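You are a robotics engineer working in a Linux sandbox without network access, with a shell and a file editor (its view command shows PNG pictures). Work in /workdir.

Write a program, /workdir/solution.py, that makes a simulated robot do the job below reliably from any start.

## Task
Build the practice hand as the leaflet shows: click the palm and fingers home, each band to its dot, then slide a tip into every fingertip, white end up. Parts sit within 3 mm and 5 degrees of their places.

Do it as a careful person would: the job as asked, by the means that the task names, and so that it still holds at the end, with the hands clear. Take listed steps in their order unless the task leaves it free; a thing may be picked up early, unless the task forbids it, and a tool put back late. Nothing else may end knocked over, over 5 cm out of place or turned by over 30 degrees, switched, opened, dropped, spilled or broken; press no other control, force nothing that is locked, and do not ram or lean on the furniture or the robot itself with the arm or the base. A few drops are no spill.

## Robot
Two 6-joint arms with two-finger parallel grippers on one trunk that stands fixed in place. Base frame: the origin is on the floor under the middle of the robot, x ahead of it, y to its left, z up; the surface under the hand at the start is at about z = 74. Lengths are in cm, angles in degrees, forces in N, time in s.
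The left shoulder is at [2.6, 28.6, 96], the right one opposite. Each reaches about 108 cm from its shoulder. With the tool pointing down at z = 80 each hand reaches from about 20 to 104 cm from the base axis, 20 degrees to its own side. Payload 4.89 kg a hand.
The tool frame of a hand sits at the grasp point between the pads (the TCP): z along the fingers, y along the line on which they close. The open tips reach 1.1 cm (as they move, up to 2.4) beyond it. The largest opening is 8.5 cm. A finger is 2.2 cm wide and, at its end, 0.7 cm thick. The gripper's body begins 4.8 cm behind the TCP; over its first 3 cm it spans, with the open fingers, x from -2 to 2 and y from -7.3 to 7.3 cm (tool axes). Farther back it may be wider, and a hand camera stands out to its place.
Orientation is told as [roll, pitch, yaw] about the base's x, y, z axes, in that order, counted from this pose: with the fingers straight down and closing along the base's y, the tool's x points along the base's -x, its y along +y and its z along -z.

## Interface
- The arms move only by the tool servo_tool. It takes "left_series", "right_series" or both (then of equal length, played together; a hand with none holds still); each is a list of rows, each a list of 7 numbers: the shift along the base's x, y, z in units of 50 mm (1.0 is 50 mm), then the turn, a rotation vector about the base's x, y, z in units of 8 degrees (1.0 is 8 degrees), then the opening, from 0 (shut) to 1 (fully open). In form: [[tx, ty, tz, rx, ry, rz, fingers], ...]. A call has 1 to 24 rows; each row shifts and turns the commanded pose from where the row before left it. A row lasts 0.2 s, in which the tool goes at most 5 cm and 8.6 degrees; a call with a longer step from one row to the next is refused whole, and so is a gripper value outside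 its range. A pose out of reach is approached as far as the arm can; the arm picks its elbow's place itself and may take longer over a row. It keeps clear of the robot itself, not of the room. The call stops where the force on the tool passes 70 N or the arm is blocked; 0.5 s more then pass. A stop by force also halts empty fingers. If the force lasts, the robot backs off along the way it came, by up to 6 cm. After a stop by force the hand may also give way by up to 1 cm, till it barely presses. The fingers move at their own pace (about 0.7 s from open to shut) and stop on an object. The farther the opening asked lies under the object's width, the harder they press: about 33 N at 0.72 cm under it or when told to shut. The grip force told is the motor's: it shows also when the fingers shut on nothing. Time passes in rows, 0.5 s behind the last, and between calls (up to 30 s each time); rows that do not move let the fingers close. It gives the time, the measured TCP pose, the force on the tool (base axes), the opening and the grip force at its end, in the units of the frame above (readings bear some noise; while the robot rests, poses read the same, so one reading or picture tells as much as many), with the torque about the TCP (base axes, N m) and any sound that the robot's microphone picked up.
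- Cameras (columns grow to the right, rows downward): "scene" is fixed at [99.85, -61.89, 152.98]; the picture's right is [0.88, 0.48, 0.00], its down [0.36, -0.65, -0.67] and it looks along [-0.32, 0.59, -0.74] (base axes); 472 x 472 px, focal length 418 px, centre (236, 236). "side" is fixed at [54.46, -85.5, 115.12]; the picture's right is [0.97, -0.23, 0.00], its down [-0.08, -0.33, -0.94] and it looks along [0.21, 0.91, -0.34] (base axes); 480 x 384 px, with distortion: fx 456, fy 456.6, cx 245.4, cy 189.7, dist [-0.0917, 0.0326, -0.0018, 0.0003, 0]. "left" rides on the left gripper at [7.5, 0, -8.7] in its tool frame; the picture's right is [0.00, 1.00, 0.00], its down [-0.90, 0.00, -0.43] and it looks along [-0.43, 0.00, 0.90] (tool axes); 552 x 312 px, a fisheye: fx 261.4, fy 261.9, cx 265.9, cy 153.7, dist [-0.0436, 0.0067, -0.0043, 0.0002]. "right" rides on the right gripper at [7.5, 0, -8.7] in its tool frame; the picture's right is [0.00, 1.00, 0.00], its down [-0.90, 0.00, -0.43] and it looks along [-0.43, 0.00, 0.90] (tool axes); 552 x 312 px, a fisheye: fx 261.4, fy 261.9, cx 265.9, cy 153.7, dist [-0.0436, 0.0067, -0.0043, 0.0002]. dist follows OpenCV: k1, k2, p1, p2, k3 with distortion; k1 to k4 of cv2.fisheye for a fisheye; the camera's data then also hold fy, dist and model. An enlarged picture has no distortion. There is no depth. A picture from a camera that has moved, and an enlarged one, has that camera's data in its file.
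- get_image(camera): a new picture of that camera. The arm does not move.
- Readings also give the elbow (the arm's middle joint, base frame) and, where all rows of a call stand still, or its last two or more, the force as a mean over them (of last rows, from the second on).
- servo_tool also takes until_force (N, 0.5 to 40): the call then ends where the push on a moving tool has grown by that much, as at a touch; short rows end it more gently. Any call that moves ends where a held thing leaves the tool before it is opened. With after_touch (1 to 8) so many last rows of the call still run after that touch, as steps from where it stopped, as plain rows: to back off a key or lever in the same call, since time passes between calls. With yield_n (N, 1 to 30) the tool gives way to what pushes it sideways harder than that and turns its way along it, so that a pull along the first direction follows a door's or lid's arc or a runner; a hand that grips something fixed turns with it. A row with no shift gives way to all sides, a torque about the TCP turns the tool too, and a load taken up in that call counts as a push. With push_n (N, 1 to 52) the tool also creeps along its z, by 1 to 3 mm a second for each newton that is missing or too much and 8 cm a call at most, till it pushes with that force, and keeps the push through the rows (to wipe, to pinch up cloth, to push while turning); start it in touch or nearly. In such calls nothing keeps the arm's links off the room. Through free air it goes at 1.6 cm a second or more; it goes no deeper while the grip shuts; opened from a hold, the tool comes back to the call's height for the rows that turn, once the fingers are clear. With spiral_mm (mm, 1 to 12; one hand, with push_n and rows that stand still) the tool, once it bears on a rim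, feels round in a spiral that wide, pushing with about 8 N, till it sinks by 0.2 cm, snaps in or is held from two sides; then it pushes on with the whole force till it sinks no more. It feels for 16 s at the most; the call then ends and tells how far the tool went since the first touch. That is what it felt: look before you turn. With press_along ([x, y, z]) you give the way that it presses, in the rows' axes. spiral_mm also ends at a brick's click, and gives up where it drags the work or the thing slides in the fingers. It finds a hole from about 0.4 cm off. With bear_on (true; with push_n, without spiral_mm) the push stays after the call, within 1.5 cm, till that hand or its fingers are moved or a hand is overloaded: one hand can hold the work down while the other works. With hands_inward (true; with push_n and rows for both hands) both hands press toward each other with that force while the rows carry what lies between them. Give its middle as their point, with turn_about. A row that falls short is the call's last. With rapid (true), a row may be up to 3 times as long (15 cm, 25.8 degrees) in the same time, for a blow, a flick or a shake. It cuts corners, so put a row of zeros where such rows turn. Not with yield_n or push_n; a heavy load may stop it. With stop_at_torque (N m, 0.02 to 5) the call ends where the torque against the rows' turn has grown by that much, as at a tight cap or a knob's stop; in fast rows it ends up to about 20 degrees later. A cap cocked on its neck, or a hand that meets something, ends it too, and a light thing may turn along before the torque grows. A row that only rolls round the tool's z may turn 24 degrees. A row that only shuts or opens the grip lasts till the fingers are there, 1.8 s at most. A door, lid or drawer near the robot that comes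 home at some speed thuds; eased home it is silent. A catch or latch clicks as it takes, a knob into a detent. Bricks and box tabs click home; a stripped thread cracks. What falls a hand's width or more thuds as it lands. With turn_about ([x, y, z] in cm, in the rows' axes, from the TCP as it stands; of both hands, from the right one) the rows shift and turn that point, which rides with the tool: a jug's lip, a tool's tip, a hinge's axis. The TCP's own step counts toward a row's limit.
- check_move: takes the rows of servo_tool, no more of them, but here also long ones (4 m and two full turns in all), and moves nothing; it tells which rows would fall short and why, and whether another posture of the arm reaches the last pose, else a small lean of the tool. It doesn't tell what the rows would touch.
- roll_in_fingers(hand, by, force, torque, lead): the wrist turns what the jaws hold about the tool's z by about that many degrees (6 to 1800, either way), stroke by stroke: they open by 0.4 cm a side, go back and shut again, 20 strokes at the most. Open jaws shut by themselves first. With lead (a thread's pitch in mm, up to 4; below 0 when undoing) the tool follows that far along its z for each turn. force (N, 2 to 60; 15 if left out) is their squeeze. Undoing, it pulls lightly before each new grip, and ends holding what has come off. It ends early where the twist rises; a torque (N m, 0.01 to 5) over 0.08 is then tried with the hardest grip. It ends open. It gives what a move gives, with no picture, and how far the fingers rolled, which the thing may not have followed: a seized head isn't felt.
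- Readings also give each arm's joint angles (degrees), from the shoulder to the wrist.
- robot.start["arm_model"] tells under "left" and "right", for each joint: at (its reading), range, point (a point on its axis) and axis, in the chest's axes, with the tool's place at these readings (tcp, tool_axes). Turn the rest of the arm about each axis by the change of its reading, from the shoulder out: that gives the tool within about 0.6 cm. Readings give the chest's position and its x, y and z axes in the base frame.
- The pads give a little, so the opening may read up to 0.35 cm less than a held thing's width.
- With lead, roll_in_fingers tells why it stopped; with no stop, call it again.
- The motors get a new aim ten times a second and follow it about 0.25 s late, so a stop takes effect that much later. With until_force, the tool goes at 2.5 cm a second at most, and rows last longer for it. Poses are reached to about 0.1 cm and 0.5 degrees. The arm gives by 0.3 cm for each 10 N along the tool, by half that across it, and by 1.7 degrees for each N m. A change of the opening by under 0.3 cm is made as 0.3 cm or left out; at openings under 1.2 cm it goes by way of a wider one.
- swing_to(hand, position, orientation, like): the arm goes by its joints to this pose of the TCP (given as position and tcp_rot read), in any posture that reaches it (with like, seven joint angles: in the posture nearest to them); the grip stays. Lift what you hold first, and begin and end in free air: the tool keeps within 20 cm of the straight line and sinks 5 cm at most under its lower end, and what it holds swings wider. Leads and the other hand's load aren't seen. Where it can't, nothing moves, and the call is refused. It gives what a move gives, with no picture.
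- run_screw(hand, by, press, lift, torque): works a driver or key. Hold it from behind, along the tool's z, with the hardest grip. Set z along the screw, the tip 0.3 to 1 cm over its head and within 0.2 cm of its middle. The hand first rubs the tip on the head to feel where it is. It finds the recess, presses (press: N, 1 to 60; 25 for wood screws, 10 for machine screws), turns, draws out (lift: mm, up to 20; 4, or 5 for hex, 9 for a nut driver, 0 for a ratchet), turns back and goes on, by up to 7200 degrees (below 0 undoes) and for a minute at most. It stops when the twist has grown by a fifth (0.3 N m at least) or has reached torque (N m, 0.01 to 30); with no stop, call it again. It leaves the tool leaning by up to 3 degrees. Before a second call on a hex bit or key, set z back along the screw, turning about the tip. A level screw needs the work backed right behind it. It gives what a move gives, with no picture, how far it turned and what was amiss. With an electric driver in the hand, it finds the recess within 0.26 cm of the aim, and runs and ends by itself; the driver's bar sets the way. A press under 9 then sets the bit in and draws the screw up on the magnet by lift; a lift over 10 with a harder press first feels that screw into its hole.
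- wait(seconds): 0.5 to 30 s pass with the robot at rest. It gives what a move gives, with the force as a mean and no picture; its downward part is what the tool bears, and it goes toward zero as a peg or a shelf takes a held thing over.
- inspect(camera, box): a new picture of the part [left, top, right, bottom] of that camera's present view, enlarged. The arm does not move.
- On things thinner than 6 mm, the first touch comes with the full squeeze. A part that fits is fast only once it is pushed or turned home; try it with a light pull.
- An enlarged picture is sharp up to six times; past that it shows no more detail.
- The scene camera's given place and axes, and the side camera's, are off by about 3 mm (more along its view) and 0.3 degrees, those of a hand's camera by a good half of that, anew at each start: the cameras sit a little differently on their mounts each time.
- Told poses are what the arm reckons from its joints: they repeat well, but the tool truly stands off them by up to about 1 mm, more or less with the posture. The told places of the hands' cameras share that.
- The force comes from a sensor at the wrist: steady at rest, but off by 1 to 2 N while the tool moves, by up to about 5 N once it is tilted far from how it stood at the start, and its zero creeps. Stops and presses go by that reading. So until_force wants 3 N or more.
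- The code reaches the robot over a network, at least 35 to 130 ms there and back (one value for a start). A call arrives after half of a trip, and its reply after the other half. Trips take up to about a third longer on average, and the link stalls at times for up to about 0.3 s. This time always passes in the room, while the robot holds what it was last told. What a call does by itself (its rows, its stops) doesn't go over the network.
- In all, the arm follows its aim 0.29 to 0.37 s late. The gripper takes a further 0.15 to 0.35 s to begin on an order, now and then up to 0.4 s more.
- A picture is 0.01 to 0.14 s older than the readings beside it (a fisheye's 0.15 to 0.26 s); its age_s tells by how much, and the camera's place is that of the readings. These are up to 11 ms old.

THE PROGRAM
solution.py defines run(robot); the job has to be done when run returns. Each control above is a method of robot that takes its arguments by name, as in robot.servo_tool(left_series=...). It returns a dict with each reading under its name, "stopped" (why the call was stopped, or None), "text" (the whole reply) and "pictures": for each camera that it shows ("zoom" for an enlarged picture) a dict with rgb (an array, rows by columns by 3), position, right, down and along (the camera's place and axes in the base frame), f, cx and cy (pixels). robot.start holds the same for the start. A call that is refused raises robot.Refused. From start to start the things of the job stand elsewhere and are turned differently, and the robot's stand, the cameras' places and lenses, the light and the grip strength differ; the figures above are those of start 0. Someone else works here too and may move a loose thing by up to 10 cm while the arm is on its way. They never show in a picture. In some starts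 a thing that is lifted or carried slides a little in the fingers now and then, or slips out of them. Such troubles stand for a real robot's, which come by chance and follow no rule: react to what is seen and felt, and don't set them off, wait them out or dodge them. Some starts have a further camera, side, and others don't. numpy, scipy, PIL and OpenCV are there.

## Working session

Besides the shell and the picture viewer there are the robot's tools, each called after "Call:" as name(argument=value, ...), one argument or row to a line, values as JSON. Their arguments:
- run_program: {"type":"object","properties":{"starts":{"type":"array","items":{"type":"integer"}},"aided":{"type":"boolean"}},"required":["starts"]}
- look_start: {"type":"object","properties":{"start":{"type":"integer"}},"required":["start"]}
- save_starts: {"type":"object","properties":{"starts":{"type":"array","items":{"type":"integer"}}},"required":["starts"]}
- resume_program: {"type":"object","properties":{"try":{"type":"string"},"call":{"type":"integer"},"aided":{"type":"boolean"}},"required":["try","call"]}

Start 0 reads:
time: 0.0
left_position: [53.74, 15.96, 105.77]
left_tcp_rot: [0.0, 0.0, 0.1]
left_ft_force: [0.0, 0.0, 0.0]
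left_moment: [0.0, 0.0, 0.0]
left_opening: 8.51
left_gripper_force: 0.1
left_joint angles: [14.4, 5.9, 0.0, 96.3, 102.2, 90.0, 14.5]
left_elbow: [10.1, 40.2, 138.3]
right_position: [66.35, -29.34, 108.34]
right_tcp_rot: [0.0, 0.0, 0.1]
right_ft_force: [0.0, 0.0, 0.0]
right_moment: [0.0, 0.0, 0.0]
right_opening: 8.51
right_gripper_force: 0.0
right_joint angles: [-0.7, 15.3, 0.0, 81.2, 96.6, 90.0, -0.8]
right_elbow: [17.18, -41.4, 137.0]
chest position: [-0.01, -0.01, 95.98]
chest axes: [[1.0, 0.0004, 0.0], [-0.0004, 1.0, 0.0], [0.0, 0.0, 1.0]]
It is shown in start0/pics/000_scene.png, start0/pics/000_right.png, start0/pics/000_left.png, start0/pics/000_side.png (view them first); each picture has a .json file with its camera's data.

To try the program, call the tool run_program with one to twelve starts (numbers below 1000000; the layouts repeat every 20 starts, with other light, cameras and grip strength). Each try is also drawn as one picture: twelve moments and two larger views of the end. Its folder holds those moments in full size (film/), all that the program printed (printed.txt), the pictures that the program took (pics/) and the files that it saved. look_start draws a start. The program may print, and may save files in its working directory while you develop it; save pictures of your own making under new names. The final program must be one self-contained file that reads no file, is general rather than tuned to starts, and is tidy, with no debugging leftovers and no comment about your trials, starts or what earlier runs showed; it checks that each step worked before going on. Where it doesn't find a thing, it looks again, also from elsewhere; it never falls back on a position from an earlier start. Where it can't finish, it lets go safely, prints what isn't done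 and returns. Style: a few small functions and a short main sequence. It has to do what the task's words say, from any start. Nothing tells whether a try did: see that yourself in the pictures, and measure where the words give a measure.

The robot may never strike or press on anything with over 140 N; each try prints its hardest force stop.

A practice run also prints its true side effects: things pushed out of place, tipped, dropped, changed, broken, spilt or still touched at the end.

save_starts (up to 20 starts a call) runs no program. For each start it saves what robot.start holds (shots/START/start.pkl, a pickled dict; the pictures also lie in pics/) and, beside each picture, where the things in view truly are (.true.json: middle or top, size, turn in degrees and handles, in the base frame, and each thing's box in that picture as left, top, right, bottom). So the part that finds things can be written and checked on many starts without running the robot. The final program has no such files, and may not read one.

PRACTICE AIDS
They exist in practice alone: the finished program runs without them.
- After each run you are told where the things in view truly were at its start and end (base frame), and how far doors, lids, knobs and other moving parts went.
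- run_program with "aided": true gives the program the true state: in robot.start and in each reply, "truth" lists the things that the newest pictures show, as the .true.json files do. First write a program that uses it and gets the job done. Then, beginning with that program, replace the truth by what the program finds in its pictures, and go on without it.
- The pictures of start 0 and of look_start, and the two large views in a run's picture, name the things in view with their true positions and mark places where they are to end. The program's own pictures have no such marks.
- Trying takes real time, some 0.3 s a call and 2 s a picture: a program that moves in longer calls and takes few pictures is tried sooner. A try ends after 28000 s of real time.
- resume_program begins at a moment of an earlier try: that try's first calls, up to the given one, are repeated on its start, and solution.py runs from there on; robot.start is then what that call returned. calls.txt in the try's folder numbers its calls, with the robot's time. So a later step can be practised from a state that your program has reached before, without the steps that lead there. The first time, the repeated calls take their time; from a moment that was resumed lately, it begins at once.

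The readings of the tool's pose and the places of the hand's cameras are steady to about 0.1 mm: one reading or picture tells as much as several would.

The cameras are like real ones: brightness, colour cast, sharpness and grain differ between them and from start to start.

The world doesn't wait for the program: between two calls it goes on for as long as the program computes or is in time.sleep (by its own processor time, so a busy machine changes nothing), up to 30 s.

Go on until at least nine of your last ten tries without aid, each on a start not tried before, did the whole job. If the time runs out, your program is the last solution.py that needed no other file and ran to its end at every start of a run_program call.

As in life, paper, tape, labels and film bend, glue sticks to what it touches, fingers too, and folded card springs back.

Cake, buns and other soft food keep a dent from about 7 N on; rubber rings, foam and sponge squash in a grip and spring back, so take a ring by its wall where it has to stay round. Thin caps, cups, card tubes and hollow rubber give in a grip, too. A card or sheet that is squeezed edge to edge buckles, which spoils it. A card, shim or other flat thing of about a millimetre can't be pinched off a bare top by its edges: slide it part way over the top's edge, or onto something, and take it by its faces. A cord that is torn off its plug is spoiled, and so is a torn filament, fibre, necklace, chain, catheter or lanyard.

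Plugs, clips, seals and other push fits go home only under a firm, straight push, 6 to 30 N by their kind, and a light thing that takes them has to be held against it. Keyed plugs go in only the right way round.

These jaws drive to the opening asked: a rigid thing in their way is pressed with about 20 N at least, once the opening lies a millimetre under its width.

```bash
cd /workdir; ls -laR . | head -50; for f in start0/pics/*.json; do echo $f; cat $f; echo; done; nproc; free -g; python3 -c "import cv2,scipy,numpy,sys;print(cv2.__version__,scipy.__version__,numpy.__version__,sys.version)"
```

```text
.:
total 16
drwxr-xr-x  4 agent agent 4096 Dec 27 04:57 .
drwxr-xr-x 22 root  root  4096 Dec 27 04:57 ..
drwxr-xr-x  2 agent agent 4096 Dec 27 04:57 pics
drwxr-xr-x  3 agent agent 4096 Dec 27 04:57 start0

./pics:
total 8
drwxr-xr-x 2 agent agent 4096 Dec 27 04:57 .
drwxr-xr-x 4 agent agent 4096 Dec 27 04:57 ..

./start0:
total 12
drwxr-xr-x 3 agent agent 4096 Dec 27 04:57 .
drwxr-xr-x 4 agent agent 4096 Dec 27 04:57 ..
drwxr-xr-x 2 agent agent 4096 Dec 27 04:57 pics

./start0/pics:
total 1076
drwxr-xr-x 2 agent agent   4096 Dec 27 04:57 .
drwxr-xr-x 3 agent agent   4096 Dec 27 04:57 ..
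-rw-r--r-- 1 agent agent    270 Jan  1  1970 000_left.json
-rw-r--r-- 1 agent agent 242512 Jan  1  1970 000_left.png
-rw-r--r-- 1 agent agent    273 Jan  1  1970 000_right.json
-rw-r--r-- 1 agent agent 267888 Jan  1  1970 000_right.png
-rw-r--r-- 1 agent agent    196 Jan  1  1970 000_scene.json
-rw-r--r-- 1 agent agent 315840 Jan  1  1970 000_scene.png
-rw-r--r-- 1 agent agent    273 Jan  1  1970 000_side.json
-rw-r--r-- 1 agent agent 240858 Jan  1  1970 000_side.png
start0/pics/000_left.json
{"position": [46.24, 15.9, 114.47], "right": [-0.0015, 1.0, -0.0006], "down": [0.9028, 0.0016, 0.4301], "along": [0.4301, 0.0001, -0.9028], "f": 261.4, "cx": 265.9, "cy": 153.7, "fy": 261.9, "dist": [-0.0436, 0.0067, -0.0043, 0.0002], "model": "fisheye", "age_s": 0.152}
start0/pics/000_right.json
{"position": [58.75, -29.39, 117.05], "right": [-0.0002, 1.0, -0.0002], "down": [0.9022, 0.0002, 0.4312], "along": [0.4312, -0.0001, -0.9022], "f": 261.4, "cx": 265.9, "cy": 153.7, "fy": 261.9, "dist": [-0.0436, 0.0067, -0.0043, 0.0002], "model": "fisheye", "age_s": 0.199}
start0/pics/000_scene.json
{"position": [99.85, -61.89, 152.98], "right": [0.8787, 0.4773, 0.0], "down": [0.3553, -0.6541, -0.6678], "along": [-0.3187, 0.5868, -0.7444], "f": 418.0, "cx": 236.0, "cy": 236.0, "age_s": 0.051}
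start0/pics/000_side.json
{"position": [54.46, -85.5, 115.12], "right": [0.9737, -0.2277, 0.0], "down": [-0.0781, -0.334, -0.9393], "along": [0.2139, 0.9146, -0.343], "f": 456.0, "cx": 245.4, "cy": 189.7, "fy": 456.6, "dist": [-0.0917, 0.0326, -0.0018, 0.0003, 0], "model": "radial", "age_s": 0.039}
2
               total        used        free      shared  buff/cache   available
Mem:               3           0           3           0           0           3
Swap:              0           0           0
4.12.0 1.16.1 2.3.5 3.13.15 (main, Aug  5 2026, 12:25:43) [GCC 15.3.0]
```

View /workdir/start0/pics/000_scene.png

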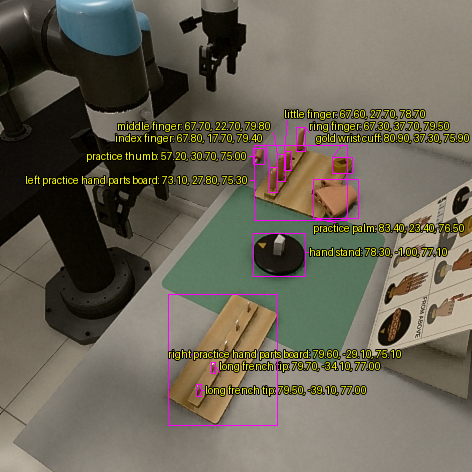

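View /workdir/start0/pics/000_right.png

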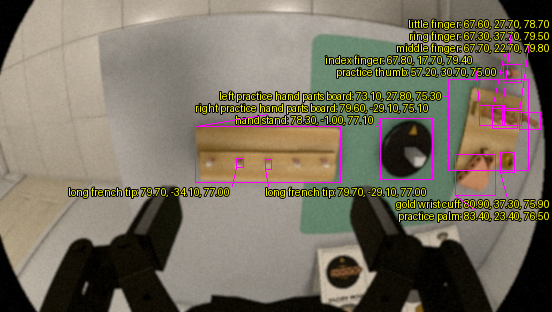

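View /workdir/start0/pics/000_left.png

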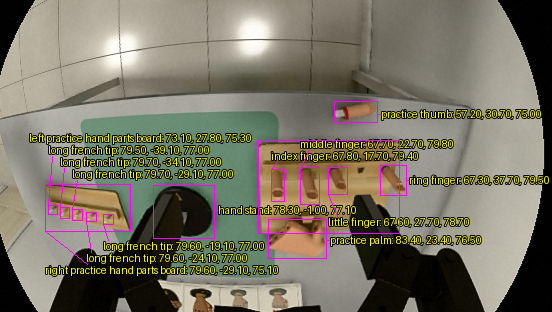

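View /workdir/start0/pics/000_side.png

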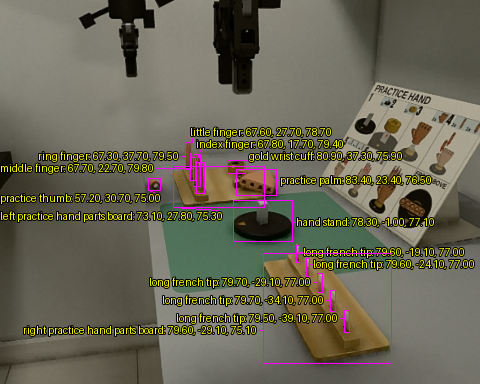

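Call:
save_starts(
  starts=[0,1,2,3,4,5,6,7,8,9,10,11,12,13,14,15,16,17,18,19],
)

```text
shots/0: start.pkl, pics/000_scene.true.json, pics/000_right.true.json, pics/000_left.true.json, pics/000_side.true.json
shots/1: start.pkl, pics/000_scene.true.json, pics/000_right.true.json, pics/000_left.true.json, pics/000_side.true.json
shots/2: start.pkl, pics/000_scene.true.json, pics/000_right.true.json, pics/000_left.true.json, pics/000_side.true.json
shots/3: start.pkl, pics/000_scene.true.json, pics/000_right.true.json, pics/000_left.true.json, pics/000_side.true.json
shots/4: start.pkl, pics/000_scene.true.json, pics/000_right.true.json, pics/000_left.true.json, pics/000_side.true.json
shots/5: start.pkl, pics/000_scene.true.json, pics/000_right.true.json, pics/000_left.true.json, pics/000_side.true.json
shots/6: start.pkl, pics/000_scene.true.json, pics/000_right.true.json, pics/000_left.true.json, pics/000_side.true.json
shots/7: start.pkl, pics/000_scene.true.json, pics/000_right.true.json, pics/000_left.true.json, pics/000_side.true.json
shots/8: start.pkl, pics/000_scene.true.json, pics/000_right.true.json, pics/000_left.true.json, pics/000_side.true.json
shots/9: start.pkl, pics/000_scene.true.json, pics/000_right.true.json, pics/000_left.true.json, pics/000_side.true.json
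shots/10: start.pkl, pics/000_scene.true.json, pics/000_right.true.json, pics/000_left.true.json, pics/000_side.true.json
shots/11: start.pkl, pics/000_scene.true.json, pics/000_right.true.json, pics/000_left.true.json, pics/000_side.true.json
shots/12: start.pkl, pics/000_scene.true.json, pics/000_right.true.json, pics/000_left.true.json, pics/000_side.true.json
shots/13: start.pkl, pics/000_scene.true.json, pics/000_right.true.json, pics/000_left.true.json, pics/000_side.true.json
shots/14: start.pkl, pics/000_scene.true.json, pics/000_right.true.json, pics/000_left.true.json, pics/000_side.true.json
shots/15: start.pkl, pics/000_scene.true.json, pics/000_right.true.json, pics/000_left.true.json, pics/000_side.true.json
shots/16: start.pkl, pics/000_scene.true.json, pics/000_right.true.json, pics/000_left.true.json, pics/000_side.true.json
shots/17: start.pkl, pics/000_scene.true.json, pics/000_right.true.json, pics/000_left.true.json, pics/000_side.true.json
shots/18: start.pkl, pics/000_scene.true.json, pics/000_right.true.json, pics/000_left.true.json, pics/000_side.true.json
shots/19: start.pkl, pics/000_scene.true.json, pics/000_right.true.json, pics/000_left.true.json, pics/000_side.true.json
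```

```bash
cd /workdir; ls shots/0 shots/0/pics; cat shots/0/pics/000_scene.true.json; echo; python3 -c "
import pickle
d=pickle.load(open('shots/0/start.pkl','rb'))
for k,v in d.items():
    if k=='pictures':
        for c,p in v.items(): print(c,{a:(b.shape if hasattr(b,'shape') else b) for a,b in p.items()})
    else: print(k,v)
"
```

```text
shots/0:
pics
start.pkl

shots/0/pics:
000_left.json
000_left.png
000_left.true.json
000_right.json
000_right.png
000_right.true.json
000_scene.json
000_scene.png
000_scene.true.json
000_side.json
000_side.png
000_side.true.json
{"time_s": 0.0, "things": [{"name": "hand stand", "centre": [78.3, -1.0, 77.1], "size": [12.2, 12.2, 6.2], "yaw": -90.0, "tilt": 0, "foot_top_z": [74.0, 80.2], "box": [253, 233, 305, 276]}, {"name": "gold wrist cuff", "centre": [80.9, 37.3, 75.9], "size": [5.9, 4.5, 2.2], "yaw": -129.0, "tilt": 0, "foot_top_z": [74.8, 77.0], "box": [332, 157, 352, 173]}, {"name": "long french tip", "centre": [79.6, -19.1, 77.0], "size": [1.1, 0.2, 4.0], "yaw": -90.0, "tilt": 2, "foot_top_z": [75.0, 79.0]}, {"name": "long french tip", "centre": [79.6, -24.1, 77.0], "size": [1.1, 0.2, 4.0], "yaw": -90.0, "tilt": 2, "foot_top_z": [75.0, 79.0]}, {"name": "long french tip", "centre": [79.7, -29.1, 77.0], "size": [1.1, 0.2, 4.0], "yaw": -90.0, "tilt": 2, "foot_top_z": [75.0, 79.0]}, {"name": "long french tip", "centre": [79.7, -34.1, 77.0], "size": [1.1, 0.2, 4.0], "yaw": -90.0, "tilt": 2, "foot_top_z": [75.0, 79.0], "box": [211, 362, 215, 373]}, {"name": "long french tip", "centre": [79.5, -39.1, 77.0], "size": [1.1, 0.2, 4.0], "yaw": -90.0, "tilt": 2, "foot_top_z": [75.0, 79.0], "box": [196, 384, 201, 396]}, {"name": "practice palm", "centre": [83.4, 23.4, 76.5], "size": [11.5, 3.7, 9.8], "yaw": -31.0, "tilt": 87, "foot_top_z":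 [73.2, 79.8], "box": [313, 179, 358, 218]}, {"name": "practice thumb", "centre": [57.2, 30.7, 75.0], "size": [2.0, 2.0, 7.2], "yaw": 13.0, "tilt": 90, "foot_top_z": [73.6, 76.5], "box": [253, 148, 264, 164]}, {"name": "index finger", "centre": [67.8, 17.7, 79.4], "size": [1.8, 1.8, 8.8], "yaw": -89.0, "tilt": 0, "foot_top_z": [75.0, 83.8], "box": [269, 167, 277, 192]}, {"name": "middle finger", "centre": [67.7, 22.7, 79.8], "size": [1.8, 1.8, 9.6], "yaw": -89.0, "tilt": 0, "foot_top_z": [75.0, 84.6], "box": [277, 154, 285, 181]}, {"name": "ring finger", "centre": [67.3, 37.7, 79.5], "size": [1.7, 1.7, 9.0], "yaw": -89.0, "tilt": 0, "foot_top_z": [75.0, 84.0], "box": [296, 127, 305, 151]}, {"name": "little finger", "centre": [67.6, 27.7, 78.7], "size": [1.7, 1.7, 7.4], "yaw": -89.0, "tilt": 0, "foot_top_z": [75.0, 82.4], "box": [284, 151, 291, 170]}, {"name": "right practice hand parts board", "centre": [79.6, -29.1, 75.1], "size": [26.0, 11.0, 2.2], "yaw": -90.0, "tilt": 0, "foot_top_z": [74.0, 76.2], "box": [168, 294, 277, 425]}, {"name": "left practice hand parts board", "centre": [73.1, 27.8, 75.3], "size": [26.0, 20.0, 2.6], "yaw": -89.0, "tilt": 0, "foot_top_z": [74.0, 76.6], "box": [254, 145, 347, 220]}]}
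stopped None
text time: 0.0
left_position: [53.74, 15.96, 105.77]
left_tcp_rot: [0.0, 0.0, 0.1]
left_ft_force: [0.0, 0.0, 0.0]
left_moment: [0.0, 0.0, 0.0]
left_opening: 8.51
left_gripper_force: 0.1
left_joint angles: [14.4, 5.9, 0.0, 96.3, 102.2, 90.0, 14.5]
left_elbow: [10.1, 40.2, 138.3]
right_position: [66.35, -29.34, 108.34]
right_tcp_rot: [0.0, 0.0, 0.1]
right_ft_force: [0.0, 0.0, 0.0]
right_moment: [0.0, 0.0, 0.0]
right_opening: 8.51
right_gripper_force: 0.0
right_joint angles: [-0.7, 15.3, 0.0, 81.2, 96.6, 90.0, -0.8]
right_elbow: [17.18, -41.4, 137.0]
chest position: [-0.01, -0.01, 95.98]
chest axes: [[1.0, 0.0004, 0.0], [-0.0004, 1.0, 0.0], [0.0, 0.0, 1.0]]
time 0.0
left_position [53.74, 15.96, 105.77]
left_tcp_rot [0.0, 0.0, 0.1]
left_ft_force [0.0, 0.0, 0.0]
left_moment [0.0, 0.0, 0.0]
left_opening 8.51
left_gripper_force 0.1
left_joint angles [14.4, 5.9, 0.0, 96.3, 102.2, 90.0, 14.5]
left_elbow [10.1, 40.2, 138.3]
right_position [66.35, -29.34, 108.34]
right_tcp_rot [0.0, 0.0, 0.1]
right_ft_force [0.0, 0.0, 0.0]
right_moment [0.0, 0.0, 0.0]
right_opening 8.51
right_gripper_force 0.0
right_joint angles [-0.7, 15.3, 0.0, 81.2, 96.6, 90.0, -0.8]
right_elbow [17.18, -41.4, 137.0]
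chest position [-0.01, -0.01, 95.98]
chest axes [[1.0, 0.0004, 0.0], [-0.0004, 1.0, 0.0], [0.0, 0.0, 1.0]]
scene {'position': (3,), 'right': (3,), 'down': (3,), 'along': (3,), 'f': 418.0, 'cx': 236.0, 'cy': 236.0, 'age_s': 0.051, 'rgb': (472, 472, 3)}
right {'position': (3,), 'right': (3,), 'down': (3,), 'along': (3,), 'f': 261.4, 'cx': 265.9, 'cy': 153.7, 'fy': 261.9, 'dist': (4,), 'model': 'fisheye', 'age_s': 0.199, 'rgb': (312, 552, 3)}
left {'position': (3,), 'right': (3,), 'down': (3,), 'along': (3,), 'f': 261.4, 'cx': 265.9, 'cy': 153.7, 'fy': 261.9, 'dist': (4,), 'model': 'fisheye', 'age_s': 0.152, 'rgb': (312, 552, 3)}
side {'position': (3,), 'right': (3,), 'down': (3,), 'along': (3,), 'f': 456.0, 'cx': 245.4, 'cy': 189.7, 'fy': 456.6, 'dist': (5,), 'model': 'radial', 'age_s': 0.039, 'rgb': (384, 480, 3)}
arm_model {'left': {'at': [14.35, 5.94, 0.0, 96.26, 102.18, 89.97, 14.45], 'range': [[-170.0, 170.0], [-95.0, 112.0], [0.0, 0.0], [2.0, 164.0], [-66.0, 273.0], [-170.0, 170.0], [-175.0, 175.0]], 'point': [[6.0, 42.0, 0.0], [2.58, 28.63, 0.0], [2.58, 28.63, 0.0], [10.09, 40.23, 42.27], [47.21, 30.73, 33.99], [44.06, 18.43, 33.99], [53.74, 15.95, 23.98]], 'axis': [[0.0, 0.0, -1.0], [0.2479, 0.9688, 0.0], [0.0, 0.0, 0.0], [0.2479, 0.9688, 0.0], [-0.2479, -0.9688, 0.0], [0.9688, -0.2479, -0.0003], [0.0004, 0.0004, 1.0]], 'slides': [False, False, False, False, False, False, False], 'tcp': [53.74, 15.94, 9.78], 'tool_axes': [[-1.0, -0.0018, 0.0004], [-0.0018, 1.0, -0.0004], [-0.0004, -0.0004, -1.0]]}, 'right': {'at': [-0.73, 15.31, 0.0, 81.21, 96.56, 90.0, -0.78], 'range': [[-170.0, 170.0], [-95.0, 112.0], [0.0, 0.0], [2.0, 164.0], [-66.0, 273.0], [-170.0, 170.0], [-175.0, 175.0]], 'point': [[6.0, -42.0, 0.0], [6.18, -28.2, 0.0], [6.18, -28.2, 0.0], [17.23, -41.44, 40.99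], [56.18, -41.94, 36.54], [56.34, -29.24, 36.54], [66.34, -29.37, 26.54]], 'axis': [[0.0, 0.0, 1.0], [0.0127, 0.9999, 0.0], [0.0, 0.0, 0.0], [0.0127, 0.9999, 0.0], [-0.0127, -0.9999, 0.0], [-0.9999, 0.0127, -0.0006], [0.0006, -0.0001, -1.0]], 'slides': [False, False, False, False, False, False, False], 'tcp': [66.35, -29.37, 12.34], 'tool_axes': [[-1.0, -0.0009, -0.0006], [-0.0009, 1.0, -0.0001], [0.0006, -0.0001, -1.0]]}}
```

```bash
cd /workdir; python3 -c "
import json,glob,pickle
for s in range(20):
    th={}
    for f in glob.glob(f'shots/{s}/pics/*.true.json'):
        for t in json.load(open(f))['things']:
            th[(t['name'],tuple(t['centre']))]=t
    d=pickle.load(open(f'shots/{s}/start.pkl','rb'))
    print('START',s,d['left_position'],d['right_position'],list(d['pictures']), d['pictures']['scene']['position'], d['chest position'])
    for k in sorted(th):
        t=th[k]
        if 'tip' in t['name'] and k!=[x for x in sorted(th) if 'tip' in x[0]][0]: continue
        print('  ',t['name'],t['centre'],t['size'],t['yaw'],t['tilt'],t['foot_top_z'],{a:b for a,b in t.items() if a not in('name','centre','size','yaw','tilt','foot_top_z','box')} or '')
"
```

```text
START 0 [53.74, 15.96, 105.77] [66.35, -29.34, 108.34] ['scene', 'right', 'left', 'side'] [ 99.85 -61.89 152.98] [-0.01, -0.01, 95.98]
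   gold wrist cuff [80.9, 37.3, 75.9] [5.9, 4.5, 2.2] -129.0 0 [74.8, 77.0] 
   hand stand [78.3, -1.0, 77.1] [12.2, 12.2, 6.2] -90.0 0 [74.0, 80.2] 
   index finger [67.8, 17.7, 79.4] [1.8, 1.8, 8.8] -89.0 0 [75.0, 83.8] 
   left practice hand parts board [73.1, 27.8, 75.3] [26.0, 20.0, 2.6] -89.0 0 [74.0, 76.6] 
   little finger [67.6, 27.7, 78.7] [1.7, 1.7, 7.4] -89.0 0 [75.0, 82.4] 
   long french tip [79.5, -39.1, 77.0] [1.1, 0.2, 4.0] -90.0 2 [75.0, 79.0] 
   middle finger [67.7, 22.7, 79.8] [1.8, 1.8, 9.6] -89.0 0 [75.0, 84.6] 
   practice palm [83.4, 23.4, 76.5] [11.5, 3.7, 9.8] -31.0 87 [73.2, 79.8] 
   practice thumb [57.2, 30.7, 75.0] [2.0, 2.0, 7.2] 13.0 90 [73.6, 76.5] 
   right practice hand parts board [79.6, -29.1, 75.1] [26.0, 11.0, 2.2] -90.0 0 [74.0, 76.2] 
   ring finger [67.3, 37.7, 79.5] [1.7, 1.7, 9.0] -89.0 0 [75.0, 84.0] 
START 1 [62.28, 26.73, 107.17] [64.33, -17.88, 99.93] ['scene', 'right', 'left', 'side'] [ 21.81 -94.25 157.97] [-0.01, 0.02, 96.0]
   gold wrist cuff [81.3, 33.6, 75.5] [5.9, 4.5, 2.2] -116.0 11 [73.8, 77.2] 
   hand stand [73.3, 9.0, 77.1] [12.2, 12.2, 6.2] -90.0 0 [74.0, 80.2] 
   index finger [63.8, 28.2, 79.4] [1.8, 1.8, 8.8] -90.0 0 [75.0, 83.8] 
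   left practice hand parts board [69.3, 38.2, 75.3] [26.0, 20.0, 2.6] -90.0 0 [74.0, 76.6] 
   little finger [63.8, 38.2, 78.7] [1.7, 1.7, 7.4] -90.0 0 [75.0, 82.4] 
   long french tip [72.4, -10.8, 77.0] [1.1, 0.2, 4.0] -86.0 2 [75.0, 79.0] 
   middle finger [63.8, 33.2, 79.8] [1.8, 1.8, 9.6] -90.0 0 [75.0, 84.6] 
   practice palm [79.9, 48.1, 76.3] [11.5, 3.7, 9.8] 44.0 101 [73.4, 79.3] 
   practice thumb [61.3, 54.3, 75.0] [2.0, 2.0, 7.2] 157.0 90 [74.0, 76.0] 
   right practice hand parts board [73.1, -20.8, 75.1] [26.0, 11.0, 2.2] -86.0 0 [74.0, 76.2] 
   ring finger [63.8, 48.2, 79.5] [1.7, 1.7, 9.0] -90.0 0 [75.0, 84.0] 
START 2 [64.9, 30.32, 105.66] [53.83, -15.7, 106.08] ['scene', 'right', 'left', 'side'] [ 22.35 -63.   139.64] [0.01, -0.0, 95.99]
   gold wrist cuff [56.6, 46.7, 75.9] [5.9, 4.5, 2.2] -61.0 0 [74.8, 77.0] 
   hand stand [58.3, 9.0, 77.1] [12.2, 12.2, 6.2] -90.0 0 [74.0, 80.2] 
   index finger [50.7, 28.8, 79.4] [1.8, 1.8, 8.8] -88.0 0 [75.0, 83.8] 
   left practice hand parts board [55.8, 39.0, 75.3] [26.0, 20.0, 2.6] -88.0 0 [74.0, 76.6] 
   little finger [50.3, 38.8, 78.7] [1.7, 1.7, 7.4] -88.0 0 [75.0, 82.4] 
   long french tip [46.0, -28.2, 77.0] [1.1, 0.2, 4.0] -111.0 2 [75.0, 79.0] 
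   middle finger [50.5, 33.8, 79.8] [1.8, 1.8, 9.6] -88.0 0 [75.0, 84.6] 
   practice hand leaflet [93.6, 19.7, 87.3] [42.0, 19.3, 26.5] -101.0 0 [74.0, 100.5] 
   practice palm [64.6, 31.8, 76.5] [11.5, 3.7, 9.8] 7.0 94 [74.3, 78.7] 
   practice thumb [47.0, 39.2, 75.8] [2.0, 2.0, 7.2] 92.0 90 [74.8, 76.8] 
   right practice hand parts board [49.6, -18.9, 75.1] [26.0, 11.0, 2.2] -111.0 0 [74.0, 76.2] 
   ring finger [50.0, 48.8, 79.5] [1.7, 1.7, 9.0] -88.0 0 [75.0, 84.0] 
START 3 [54.34, 30.73, 104.14] [60.59, -12.21, 108.45] ['scene', 'right', 'left', 'side'] [ 89.08 -46.34 157.77] [-0.0, -0.02, 96.0]
   gold wrist cuff [89.8, 59.6, 75.1] [5.9, 4.5, 2.2] -89.0 0 [74.0, 76.2] 
   hand stand [73.3, 14.0, 77.1] [12.2, 12.2, 6.2] -90.0 0 [74.0, 80.2] 
   index finger [63.8, 33.2, 79.4] [1.8, 1.8, 8.8] -90.0 0 [75.0, 83.8] 
   left practice hand parts board [69.3, 43.2, 75.3] [26.0, 20.0, 2.6] -90.0 0 [74.0, 76.6] 
   little finger [63.8, 43.2, 78.7] [1.7, 1.7, 7.4] -90.0 0 [75.0, 82.4] 
   long french tip [59.2, -23.1, 77.0] [1.1, 0.2, 4.0] -111.0 2 [75.0, 79.0] 
   middle finger [63.8, 38.2, 79.8] [1.8, 1.8, 9.6] -90.0 0 [75.0, 84.6] 
   practice palm [72.2, 36.2, 79.7] [11.5, 3.7, 9.8] -40.0 0 [74.8, 84.6] 
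   practice thumb [59.5, 55.7, 75.8] [2.0, 2.0, 7.2] 66.0 90 [74.7, 76.8] 
   right practice hand parts board [62.8, -13.8, 75.1] [26.0, 11.0, 2.2] -111.0 0 [74.0, 76.2] 
   ring finger [63.8, 53.2, 79.5] [1.7, 1.7, 9.0] -90.0 0 [75.0, 84.0] 
START 4 [64.74, 37.14, 99.71] [67.58, -34.57, 106.47] ['scene', 'right', 'left', 'side'] [ 86.71 -44.28 166.51] [-0.0, 0.02, 96.0]
   gold wrist cuff [75.7, 47.0, 75.1] [5.9, 4.5, 2.2] 161.0 0 [74.0, 76.2] 
   hand stand [68.3, 4.0, 77.1] [12.2, 12.2, 6.2] -90.0 0 [74.0, 80.2] 
   index finger [56.9, 22.6, 79.4] [1.8, 1.8, 8.8] -95.0 0 [75.0, 83.8] 
   left practice hand parts board [63.2, 32.1, 75.3] [26.0, 20.0, 2.6] -95.0 0 [74.0, 76.6] 
   little finger [57.7, 32.6, 78.7] [1.7, 1.7, 7.4] -95.0 0 [75.0, 82.4] 
   long french tip [63.8, -14.7, 77.0] [1.1, 0.2, 4.0] -72.0 2 [75.0, 79.0] 
   middle finger [57.3, 27.6, 79.8] [1.8, 1.8, 9.6] -95.0 0 [75.0, 84.6] 
   practice palm [69.1, 30.7, 79.7] [11.5, 3.7, 9.8] -14.0 0 [74.8, 84.6] 
   practice thumb [50.7, 29.4, 75.3] [2.0, 2.0, 7.2] -134.0 82 [73.8, 76.9] 
   right practice hand parts board [67.0, -24.2, 75.1] [26.0, 11.0, 2.2] -72.0 0 [74.0, 76.2] 
   ring finger [58.6, 42.5, 79.5] [1.7, 1.7, 9.0] -95.0 0 [75.0, 84.0] 
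START 5 [58.4, 30.9, 104.27] [59.06, -16.97, 99.98] ['scene', 'right', 'left', 'side'] [102.18 -56.23 143.66] [-0.0, -0.01, 95.99]
   gold wrist cuff [81.9, 50.9, 75.9] [5.9, 4.5, 2.2] -26.0 0 [74.8, 77.0] 
   hand stand [78.3, 9.0, 77.1] [12.2, 12.2, 6.2] -90.0 0 [74.0, 80.2] 
   index finger [68.8, 28.2, 79.4] [1.8, 1.8, 8.8] -90.0 0 [75.0, 83.8] 
   left practice hand parts board [74.3, 38.2, 75.3] [26.0, 20.0, 2.6] -90.0 0 [74.0, 76.6] 
   little finger [68.8, 38.2, 78.7] [1.7, 1.7, 7.4] -90.0 0 [75.0, 82.4] 
   long french tip [72.0, -9.8, 77.0] [1.1, 0.2, 4.0] -70.0 2 [75.0, 79.0] 
   middle finger [68.8, 33.2, 79.8] [1.8, 1.8, 9.6] -90.0 0 [75.0, 84.6] 
   practice palm [75.8, 28.9, 76.5] [11.5, 3.7, 9.8] -91.0 94 [74.3, 78.7] 
   practice thumb [58.2, 32.8, 75.0] [2.0, 2.0, 7.2] 28.0 90 [73.6, 76.4] 
   right practice hand parts board [75.5, -19.2, 75.1] [26.0, 11.0, 2.2] -70.0 0 [74.0, 76.2] 
   ring finger [68.8, 48.2, 79.5] [1.7, 1.7, 9.0] -90.0 0 [75.0, 84.0] 
START 6 [53.41, 16.77, 100.47] [51.8, -21.42, 108.29] ['scene', 'right', 'left', 'side'] [ 94.95 -89.37 172.21] [0.01, -0.01, 96.0]
   gold wrist cuff [69.6, 40.3, 75.9] [5.9, 4.5, 2.2] 39.0 0 [74.8, 77.0] 
   hand stand [68.3, -1.0, 77.1] [12.2, 12.2, 6.2] -90.0 0 [74.0, 80.2] 
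   index finger [58.7, 18.8, 79.4] [1.8, 1.8, 8.8] -92.0 0 [75.0, 83.8] 
   left practice hand parts board [64.6, 28.6, 75.3] [26.0, 20.0, 2.6] -92.0 0 [74.0, 76.6] 
   little finger [59.1, 28.8, 78.7] [1.7, 1.7, 7.4] -92.0 0 [75.0, 82.4] 
   long french tip [56.5, -18.3, 77.0] [1.1, 0.2, 4.0] -81.0 2 [75.0, 79.0] 
   middle finger [58.9, 23.8, 79.8] [1.8, 1.8, 9.6] -92.0 0 [75.0, 84.6] 
   practice palm [74.1, 23.1, 76.5] [11.5, 3.7, 9.8] 39.0 99 [73.4, 79.7] 
   practice thumb [52.6, 36.2, 75.0] [2.0, 2.0, 7.2] -122.0 90 [74.0, 76.0] 
   right practice hand parts board [58.1, -28.2, 75.1] [26.0, 11.0, 2.2] -81.0 0 [74.0, 76.2] 
   ring finger [59.4, 38.8, 79.5] [1.7, 1.7, 9.0] -92.0 0 [75.0, 84.0] 
START 7 [63.64, 38.56, 107.64] [53.05, -18.05, 105.79] ['scene', 'right', 'left', 'side'] [ 69.74 -55.85 170.21] [-0.01, 0.01, 96.0]
   gold wrist cuff [77.7, 43.9, 75.9] [5.9, 4.5, 2.2] 99.0 0 [74.8, 77.0] 
   hand stand [73.3, 9.0, 77.1] [12.2, 12.2, 6.2] -90.0 0 [74.0, 80.2] 
   index finger [63.7, 28.8, 79.4] [1.8, 1.8, 8.8] -91.0 0 [75.0, 83.8] 
   left practice hand parts board [69.5, 38.7, 75.3] [26.0, 20.0, 2.6] -91.0 0 [74.0, 76.6] 
   little finger [64.0, 38.8, 78.7] [1.7, 1.7, 7.4] -91.0 0 [75.0, 82.4] 
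   long french tip [63.8, -28.8, 77.0] [1.1, 0.2, 4.0] -91.0 2 [75.0, 79.0] 
   middle finger [63.9, 33.8, 79.8] [1.8, 1.8, 9.6] -91.0 0 [75.0, 84.6] 
   practice palm [79.6, 28.9, 76.4] [11.5, 3.7, 9.8] -20.0 88 [73.1, 79.8] 
   practice thumb [65.2, 54.6, 75.0] [2.0, 2.0, 7.2] -38.0 90 [74.0, 76.0] 
   right practice hand parts board [64.0, -18.8, 75.1] [26.0, 11.0, 2.2] -91.0 0 [74.0, 76.2] 
   ring finger [64.2, 48.8, 79.5] [1.7, 1.7, 9.0] -91.0 0 [75.0, 84.0] 
START 8 [54.12, 14.52, 107.41] [65.25, -28.88, 102.3] ['scene', 'right', 'left', 'side'] [ 90.77 -55.45 164.17] [-0.0, 0.01, 95.99]
   gold wrist cuff [80.0, 43.6, 75.1] [5.9, 4.5, 2.2] 171.0 0 [74.0, 76.2] 
   hand stand [73.3, -1.0, 77.1] [12.2, 12.2, 6.2] -90.0 0 [74.0, 80.2] 
   index finger [63.8, 18.2, 79.4] [1.8, 1.8, 8.8] -90.0 0 [75.0, 83.8] 
   left practice hand parts board [69.3, 28.2, 75.3] [26.0, 20.0, 2.6] -90.0 0 [74.0, 76.6] 
   little finger [63.8, 28.2, 78.7] [1.7, 1.7, 7.4] -90.0 0 [75.0, 82.4] 
   long french tip [66.7, -39.3, 77.0] [1.1, 0.2, 4.0] -111.0 2 [75.0, 79.0] 
   middle finger [63.8, 23.2, 79.8] [1.8, 1.8, 9.6] -90.0 0 [75.0, 84.6] 
   practice palm [80.0, 21.2, 76.4] [11.5, 3.7, 9.8] 122.0 101 [73.2, 79.6] 
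   practice thumb [57.1, 14.7, 75.0] [2.0, 2.0, 7.2] 58.0 90 [73.6, 76.5] 
   right practice hand parts board [70.3, -30.0, 75.1] [26.0, 11.0, 2.2] -111.0 0 [74.0, 76.2] 
   ring finger [63.8, 38.2, 79.5] [1.7, 1.7, 9.0] -90.0 0 [75.0, 84.0] 
START 9 [57.23, 31.57, 106.67] [62.99, -32.64, 108.05] ['scene', 'right', 'left', 'side'] [ 78.11 -69.56 157.62] [0.01, 0.02, 96.0]
   gold wrist cuff [77.9, 33.9, 75.9] [5.9, 4.5, 2.2] 36.0 0 [74.8, 77.0] 
   hand stand [73.3, 4.0, 77.1] [12.2, 12.2, 6.2] -90.0 0 [74.0, 80.2] 
   index finger [63.5, 23.2, 79.4] [1.8, 1.8, 8.8] -87.0 0 [75.0, 83.8] 
   left practice hand parts board [68.6, 33.4, 75.3] [26.0, 20.0, 2.6] -87.0 0 [74.0, 76.6] 
   little finger [63.1, 33.2, 78.7] [1.7, 1.7, 7.4] -87.0 0 [75.0, 82.4] 
   long french tip [68.2, -36.2, 77.0] [1.1, 0.2, 4.0] -91.0 2 [75.0, 79.0] 
   middle finger [63.3, 28.2, 79.8] [1.8, 1.8, 9.6] -87.0 0 [75.0, 84.6] 
   practice palm [75.4, 23.7, 76.5] [11.5, 3.7, 9.8] 16.0 94 [74.3, 78.7] 
   practice thumb [59.8, 37.4, 75.8] [2.0, 2.0, 7.2] 97.0 90 [74.8, 76.8] 
   right practice hand parts board [68.4, -26.2, 75.1] [26.0, 11.0, 2.2] -91.0 0 [74.0, 76.2] 
   ring finger [62.7, 43.2, 79.5] [1.7, 1.7, 9.0] -87.0 0 [75.0, 84.0] 
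START 10 [53.19, 17.69, 100.72] [67.93, -29.46, 105.74] ['scene', 'right', 'left', 'side'] [ 96.79 -66.87 199.83] [0.01, 0.0, 96.01]
   gold wrist cuff [77.8, 44.7, 75.1] [5.9, 4.5, 2.2] 158.0 0 [74.0, 76.2] 
   hand stand [73.3, -1.0, 77.1] [12.2, 12.2, 6.2] -90.0 0 [74.0, 80.2] 
   index finger [63.8, 18.2, 79.4] [1.8, 1.8, 8.8] -90.0 0 [75.0, 83.8] 
   left practice hand parts board [69.3, 28.2, 75.3] [26.0, 20.0, 2.6] -90.0 0 [74.0, 76.6] 
   little finger [63.8, 28.2, 78.7] [1.7, 1.7, 7.4] -90.0 0 [75.0, 82.4] 
   long french tip [70.3, -40.7, 77.0] [1.1, 0.2, 4.0] -95.0 2 [75.0, 79.0] 
   middle finger [63.8, 23.2, 79.8] [1.8, 1.8, 9.6] -90.0 0 [75.0, 84.6] 
   practice palm [80.0, 27.7, 76.5] [11.5, 3.7, 9.8] -158.0 94 [74.3, 78.7] 
   practice thumb [59.9, 18.6, 75.8] [2.0, 2.0, 7.2] -169.0 90 [74.7, 76.9] 
   right practice hand parts board [71.3, -30.7, 75.1] [26.0, 11.0, 2.2] -95.0 0 [74.0, 76.2] 
   ring finger [63.8, 38.2, 79.5] [1.7, 1.7, 9.0] -90.0 0 [75.0, 84.0] 
START 11 [59.62, 19.04, 104.56] [55.41, -30.28, 107.14] ['scene', 'right', 'left', 'side'] [ 81.95 -91.22 186.26] [0.02, 0.0, 96.0]
   gold wrist cuff [61.5, 41.0, 75.9] [5.9, 4.5, 2.2] 17.0 0 [74.8, 77.0] 
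   hand stand [58.3, -1.0, 77.1] [12.2, 12.2, 6.2] -90.0 0 [74.0, 80.2] 
   index finger [48.8, 18.2, 79.4] [1.8, 1.8, 8.8] -90.0 0 [75.0, 83.8] 
   left practice hand parts board [54.3, 28.2, 75.3] [26.0, 20.0, 2.6] -90.0 0 [74.0, 76.6] 
   little finger [48.8, 28.2, 78.7] [1.7, 1.7, 7.4] -90.0 0 [75.0, 82.4] 
   long french tip [58.5, -21.0, 77.0] [1.1, 0.2, 4.0] -86.0 2 [75.0, 79.0] 
   middle finger [48.8, 23.2, 79.8] [1.8, 1.8, 9.6] -90.0 0 [75.0, 84.6] 
   practice hand leaflet [95.2, 1.7, 87.3] [42.0, 19.3, 26.5] -73.0 0 [74.0, 100.5] 
   practice palm [61.9, 20.6, 76.5] [11.5, 3.7, 9.8] -74.0 94 [74.3, 78.7] 
   practice thumb [44.3, 40.0, 75.8] [2.0, 2.0, 7.2] 75.0 90 [74.8, 76.8] 
   right practice hand parts board [59.2, -30.9, 75.1] [26.0, 11.0, 2.2] -86.0 0 [74.0, 76.2] 
   ring finger [48.8, 38.2, 79.5] [1.7, 1.7, 9.0] -90.0 0 [75.0, 84.0] 
START 12 [64.53, 38.33, 99.79] [66.12, -7.73, 98.47] ['scene', 'right', 'left', 'side'] [   2.21 -103.03  203.59] [0.01, 0.01, 95.99]
   gold wrist cuff [68.4, 52.3, 75.9] [5.9, 4.5, 2.2] 83.0 0 [74.8, 77.0] 
   hand stand [63.3, 14.0, 77.1] [12.2, 12.2, 6.2] -90.0 0 [74.0, 80.2] 
   index finger [54.7, 33.6, 79.4] [1.8, 1.8, 8.8] -84.0 0 [75.0, 83.8] 
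   left practice hand parts board [59.2, 44.1, 75.3] [26.0, 20.0, 2.6] -84.0 0 [74.0, 76.6] 
   little finger [53.7, 43.5, 78.7] [1.7, 1.7, 7.4] -84.0 0 [75.0, 82.4] 
   long french tip [50.8, -3.6, 77.0] [1.1, 0.2, 4.0] -75.0 2 [75.0, 79.0] 
   middle finger [54.2, 38.6, 79.8] [1.8, 1.8, 9.6] -84.0 0 [75.0, 84.6] 
   practice hand leaflet [97.9, 25.3, 87.3] [42.0, 19.3, 26.5] -78.0 0 [74.0, 100.5] 
   practice palm [69.9, 44.4, 76.3] [11.5, 3.7, 9.8] 19.0 95 [73.4, 79.3] 
   practice thumb [45.8, 43.8, 75.0] [2.0, 2.0, 7.2] 154.0 90 [73.6, 76.4] 
   right practice hand parts board [53.4, -13.3, 75.1] [26.0, 11.0, 2.2] -75.0 0 [74.0, 76.2] 
   ring finger [52.7, 53.5, 79.5] [1.7, 1.7, 9.0] -84.0 0 [75.0, 84.0] 
START 13 [54.28, 13.98, 99.29] [65.85, -38.56, 108.24] ['scene', 'right', 'left', 'side'] [107.91 -88.77 173.57] [-0.0, 0.0, 95.99]
   gold wrist cuff [72.3, 44.0, 75.1] [5.9, 4.5, 2.2] 2.0 0 [74.0, 76.2] 
   hand stand [73.3, -1.0, 77.1] [12.2, 12.2, 6.2] -90.0 0 [74.0, 80.2] 
   index finger [63.8, 18.2, 79.4] [1.8, 1.8, 8.8] -90.0 0 [75.0, 83.8] 
   left practice hand parts board [69.3, 28.2, 75.3] [26.0, 20.0, 2.6] -90.0 0 [74.0, 76.6] 
   little finger [63.8, 28.2, 78.7] [1.7, 1.7, 7.4] -90.0 0 [75.0, 82.4] 
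   long french tip [70.9, -40.6, 77.0] [1.1, 0.2, 4.0] -102.0 2 [75.0, 79.0] 
   middle finger [63.8, 23.2, 79.8] [1.8, 1.8, 9.6] -90.0 0 [75.0, 84.6] 
   practice palm [77.6, 25.4, 79.7] [11.5, 3.7, 9.8] -26.0 0 [74.8, 84.6] 
   practice thumb [60.1, 26.1, 75.8] [2.0, 2.0, 7.2] -82.0 90 [74.8, 76.8] 
   right practice hand parts board [73.0, -30.8, 75.1] [26.0, 11.0, 2.2] -102.0 0 [74.0, 76.2] 
   ring finger [63.8, 38.2, 79.5] [1.7, 1.7, 9.0] -90.0 0 [75.0, 84.0] 
START 14 [57.12, 27.32, 106.67] [53.14, -17.94, 103.46] ['scene', 'right', 'left', 'side'] [ 64.09 -76.01 139.02] [0.01, 0.01, 95.98]
   gold wrist cuff [69.4, 53.9, 75.5] [5.9, 4.5, 2.2] -124.0 9 [73.9, 77.2] 
   hand stand [63.3, 9.0, 77.1] [12.2, 12.2, 6.2] -90.0 0 [74.0, 80.2] 
   index finger [53.8, 28.2, 79.4] [1.8, 1.8, 8.8] -90.0 0 [75.0, 83.8] 
   left practice hand parts board [59.3, 38.2, 75.3] [26.0, 20.0, 2.6] -90.0 0 [74.0, 76.6] 
   little finger [53.8, 38.2, 78.7] [1.7, 1.7, 7.4] -90.0 0 [75.0, 82.4] 
   long french tip [63.2, -30.2, 77.0] [1.1, 0.2, 4.0] -95.0 2 [75.0, 79.0] 
   middle finger [53.8, 33.2, 79.8] [1.8, 1.8, 9.6] -90.0 0 [75.0, 84.6] 
   practice palm [66.0, 40.0, 76.5] [11.5, 3.7, 9.8] -14.0 94 [74.3, 78.7] 
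   practice thumb [48.3, 51.8, 75.0] [2.0, 2.0, 7.2] 177.0 90 [73.6, 76.4] 
   right practice hand parts board [64.1, -20.3, 75.1] [26.0, 11.0, 2.2] -95.0 0 [74.0, 76.2] 
   ring finger [53.8, 48.2, 79.5] [1.7, 1.7, 9.0] -90.0 0 [75.0, 84.0] 
START 15 [51.96, 21.08, 104.95] [56.18, -29.72, 102.51] ['scene', 'right', 'left', 'side'] [ 74.68 -59.49 163.51] [-0.01, -0.01, 96.0]
   gold wrist cuff [76.2, 44.6, 75.1] [5.9, 4.5, 2.2] -116.0 0 [74.0, 76.2] 
   hand stand [73.3, -1.0, 77.1] [12.2, 12.2, 6.2] -90.0 0 [74.0, 80.2] 
   index finger [63.8, 18.2, 79.4] [1.8, 1.8, 8.8] -90.0 0 [75.0, 83.8] 
   left practice hand parts board [69.3, 28.2, 75.3] [26.0, 20.0, 2.6] -90.0 0 [74.0, 76.6] 
   little finger [63.8, 28.2, 78.7] [1.7, 1.7, 7.4] -90.0 0 [75.0, 82.4] 
   long french tip [61.7, -20.0, 77.0] [1.1, 0.2, 4.0] -84.0 2 [75.0, 79.0] 
   middle finger [63.8, 23.2, 79.8] [1.8, 1.8, 9.6] -90.0 0 [75.0, 84.6] 
   practice palm [74.8, 19.5, 76.5] [11.5, 3.7, 9.8] -101.0 94 [74.3, 78.7] 
   practice thumb [52.5, 21.5, 75.0] [2.0, 2.0, 7.2] -23.0 90 [73.7, 76.4] 
   right practice hand parts board [62.8, -29.9, 75.1] [26.0, 11.0, 2.2] -84.0 0 [74.0, 76.2] 
   ring finger [63.8, 38.2, 79.5] [1.7, 1.7, 9.0] -90.0 0 [75.0, 84.0] 
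START 16 [51.69, 21.71, 101.37] [53.17, -17.76, 106.73] ['scene', 'right', 'left', 'side'] [ 85.41 -58.72 152.05] [-0.01, 0.0, 96.02]
   gold wrist cuff [74.1, 32.1, 75.9] [5.9, 4.5, 2.2] -16.0 0 [74.8, 77.0] 
   hand stand [68.3, 4.0, 77.1] [12.2, 12.2, 6.2] -90.0 0 [74.0, 80.2] 
   index finger [60.2, 23.8, 79.4] [1.8, 1.8, 8.8] -87.0 0 [75.0, 83.8] 
   left practice hand parts board [65.2, 34.1, 75.3] [26.0, 20.0, 2.6] -87.0 0 [74.0, 76.6] 
   little finger [59.7, 33.7, 78.7] [1.7, 1.7, 7.4] -87.0 0 [75.0, 82.4] 
   long french tip [60.7, -15.7, 77.0] [1.1, 0.2, 4.0] -63.0 2 [75.0, 79.0] 
   middle finger [60.0, 28.8, 79.8] [1.8, 1.8, 9.6] -87.0 0 [75.0, 84.6] 
   practice palm [74.3, 23.7, 76.5] [11.5, 3.7, 9.8] 17.0 94 [74.3, 78.7] 
   practice thumb [51.8, 36.1, 75.0] [2.0, 2.0, 7.2] -137.0 90 [74.0, 76.0] 
   right practice hand parts board [65.2, -24.6, 75.1] [26.0, 11.0, 2.2] -63.0 0 [74.0, 76.2] 
   ring finger [59.1, 43.7, 79.5] [1.7, 1.7, 9.0] -87.0 0 [75.0, 84.0] 
START 17 [67.93, 31.16, 104.64] [53.67, -16.28, 100.09] ['scene', 'right', 'left', 'side'] [ 64.61 -66.23 188.92] [0.0, -0.0, 96.02]
   gold wrist cuff [64.3, 48.4, 75.9] [5.9, 4.5, 2.2] 58.0 0 [74.8, 77.0] 
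   hand stand [63.3, 9.0, 77.1] [12.2, 12.2, 6.2] -90.0 0 [74.0, 80.2] 
   index finger [54.8, 27.3, 79.4] [1.8, 1.8, 8.8] -92.0 0 [75.0, 83.8] 
   left practice hand parts board [60.7, 37.1, 75.3] [26.0, 20.0, 2.6] -92.0 0 [74.0, 76.6] 
   little finger [55.2, 37.3, 78.7] [1.7, 1.7, 7.4] -92.0 0 [75.0, 82.4] 
   long french tip [60.3, -9.5, 77.0] [1.1, 0.2, 4.0] -75.0 2 [75.0, 79.0] 
   middle finger [55.0, 32.3, 79.8] [1.8, 1.8, 9.6] -92.0 0 [75.0, 84.6] 
   practice hand leaflet [98.2, 14.2, 87.3] [42.0, 19.3, 26.5] -97.0 0 [74.0, 100.5] 
   practice palm [66.0, 37.5, 79.7] [11.5, 3.7, 9.8] 156.0 0 [74.8, 84.6] 
   practice thumb [47.7, 33.4, 75.1] [2.0, 2.0, 7.2] 98.0 92 [73.7, 76.5] 
   right practice hand parts board [63.0, -19.2, 75.1] [26.0, 11.0, 2.2] -75.0 0 [74.0, 76.2] 
   ring finger [55.7, 47.3, 79.5] [1.7, 1.7, 9.0] -92.0 0 [75.0, 84.0] 
START 18 [64.3, 22.18, 101.77] [60.86, -35.14, 109.15] ['scene', 'right', 'left', 'side'] [ 80.89 -78.41 139.18] [0.02, -0.01, 95.99]
   gold wrist cuff [80.0, 38.5, 75.9] [5.9, 4.5, 2.2] 110.0 0 [74.8, 77.0] 
   hand stand [73.3, -1.0, 77.1] [12.2, 12.2, 6.2] -90.0 0 [74.0, 80.2] 
   index finger [65.4, 17.7, 79.4] [1.8, 1.8, 8.8] -88.0 0 [75.0, 83.8] 
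   left practice hand parts board [70.6, 27.9, 75.3] [26.0, 20.0, 2.6] -88.0 0 [74.0, 76.6] 
   little finger [65.1, 27.7, 78.7] [1.7, 1.7, 7.4] -88.0 0 [75.0, 82.4] 
   long french tip [69.1, -20.4, 77.0] [1.1, 0.2, 4.0] -85.0 2 [75.0, 79.0] 
   middle finger [65.2, 22.7, 79.8] [1.8, 1.8, 9.6] -88.0 0 [75.0, 84.6] 
   practice palm [81.9, 23.9, 76.3] [11.5, 3.7, 9.8] -100.0 84 [73.8, 78.8] 
   practice thumb [61.0, 40.0, 75.8] [2.0, 2.0, 7.2] 38.0 90 [74.8, 76.8] 
   right practice hand parts board [69.9, -30.3, 75.1] [26.0, 11.0, 2.2] -85.0 0 [74.0, 76.2] 
   ring finger [64.8, 37.7, 79.5] [1.7, 1.7, 9.0] -88.0 0 [75.0, 84.0] 
START 19 [53.27, 17.6, 105.43] [53.87, -28.84, 103.94] ['scene', 'right', 'left', 'side'] [  73.96 -102.86  168.29] [-0.02, 0.01, 96.0]
   gold wrist cuff [74.0, 43.7, 75.5] [5.9, 4.5, 2.2] -74.0 9 [73.9, 77.2] 
   hand stand [68.3, -1.0, 77.1] [12.2, 12.2, 6.2] -90.0 0 [74.0, 80.2] 
   index finger [58.8, 18.2, 79.4] [1.8, 1.8, 8.8] -90.0 0 [75.0, 83.8] 
   left practice hand parts board [64.3, 28.2, 75.3] [26.0, 20.0, 2.6] -90.0 0 [74.0, 76.6] 
   little finger [58.8, 28.2, 78.7] [1.7, 1.7, 7.4] -90.0 0 [75.0, 82.4] 
   long french tip [57.5, -20.1, 77.0] [1.1, 0.2, 4.0] -67.0 2 [75.0, 79.0] 
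   middle finger [58.8, 23.2, 79.8] [1.8, 1.8, 9.6] -90.0 0 [75.0, 84.6] 
   practice palm [76.4, 27.6, 76.1] [11.5, 3.7, 9.8] -158.0 90 [73.2, 79.0] 
   practice thumb [51.2, 24.7, 75.3] [2.0, 2.0, 7.2] -114.0 84 [73.7, 76.8] 
   right practice hand parts board [61.4, -29.3, 75.1] [26.0, 11.0, 2.2] -67.0 0 [74.0, 76.2] 
   ring finger [58.8, 38.2, 79.5] [1.7, 1.7, 9.0] -90.0 0 [75.0, 84.0] 
```

```bash
cd /workdir; mkdir -p v; python3 -c "
import pickle,cv2,numpy as np
ims=[pickle.load(open(f'shots/{s}/start.pkl','rb'))['pictures']['scene']['rgb'] for s in range(20)]
print([i.shape for i in ims])
ims=[cv2.resize(i,(472,472)) for i in ims]
for k in range(0,20,12):
    a=(ims[k:k+12]+[ims[0]*0]*4)[:12]
    cv2.imwrite(f'v/scenes{k}.png',np.vstack([np.hstack(a[r*4:r*4+4]) for r in range(3)])[...,::-1])
"
```

```text
[(472, 472, 3), (472, 472, 3), (472, 472, 3), (472, 472, 3), (472, 472, 3), (472, 472, 3), (472, 472, 3), (472, 472, 3), (472, 472, 3), (472, 472, 3), (472, 472, 3), (472, 472, 3), (472, 472, 3), (472, 472, 3), (472, 472, 3), (472, 472, 3), (472, 472, 3), (472, 472, 3), (472, 472, 3), (472, 472, 3)]
```

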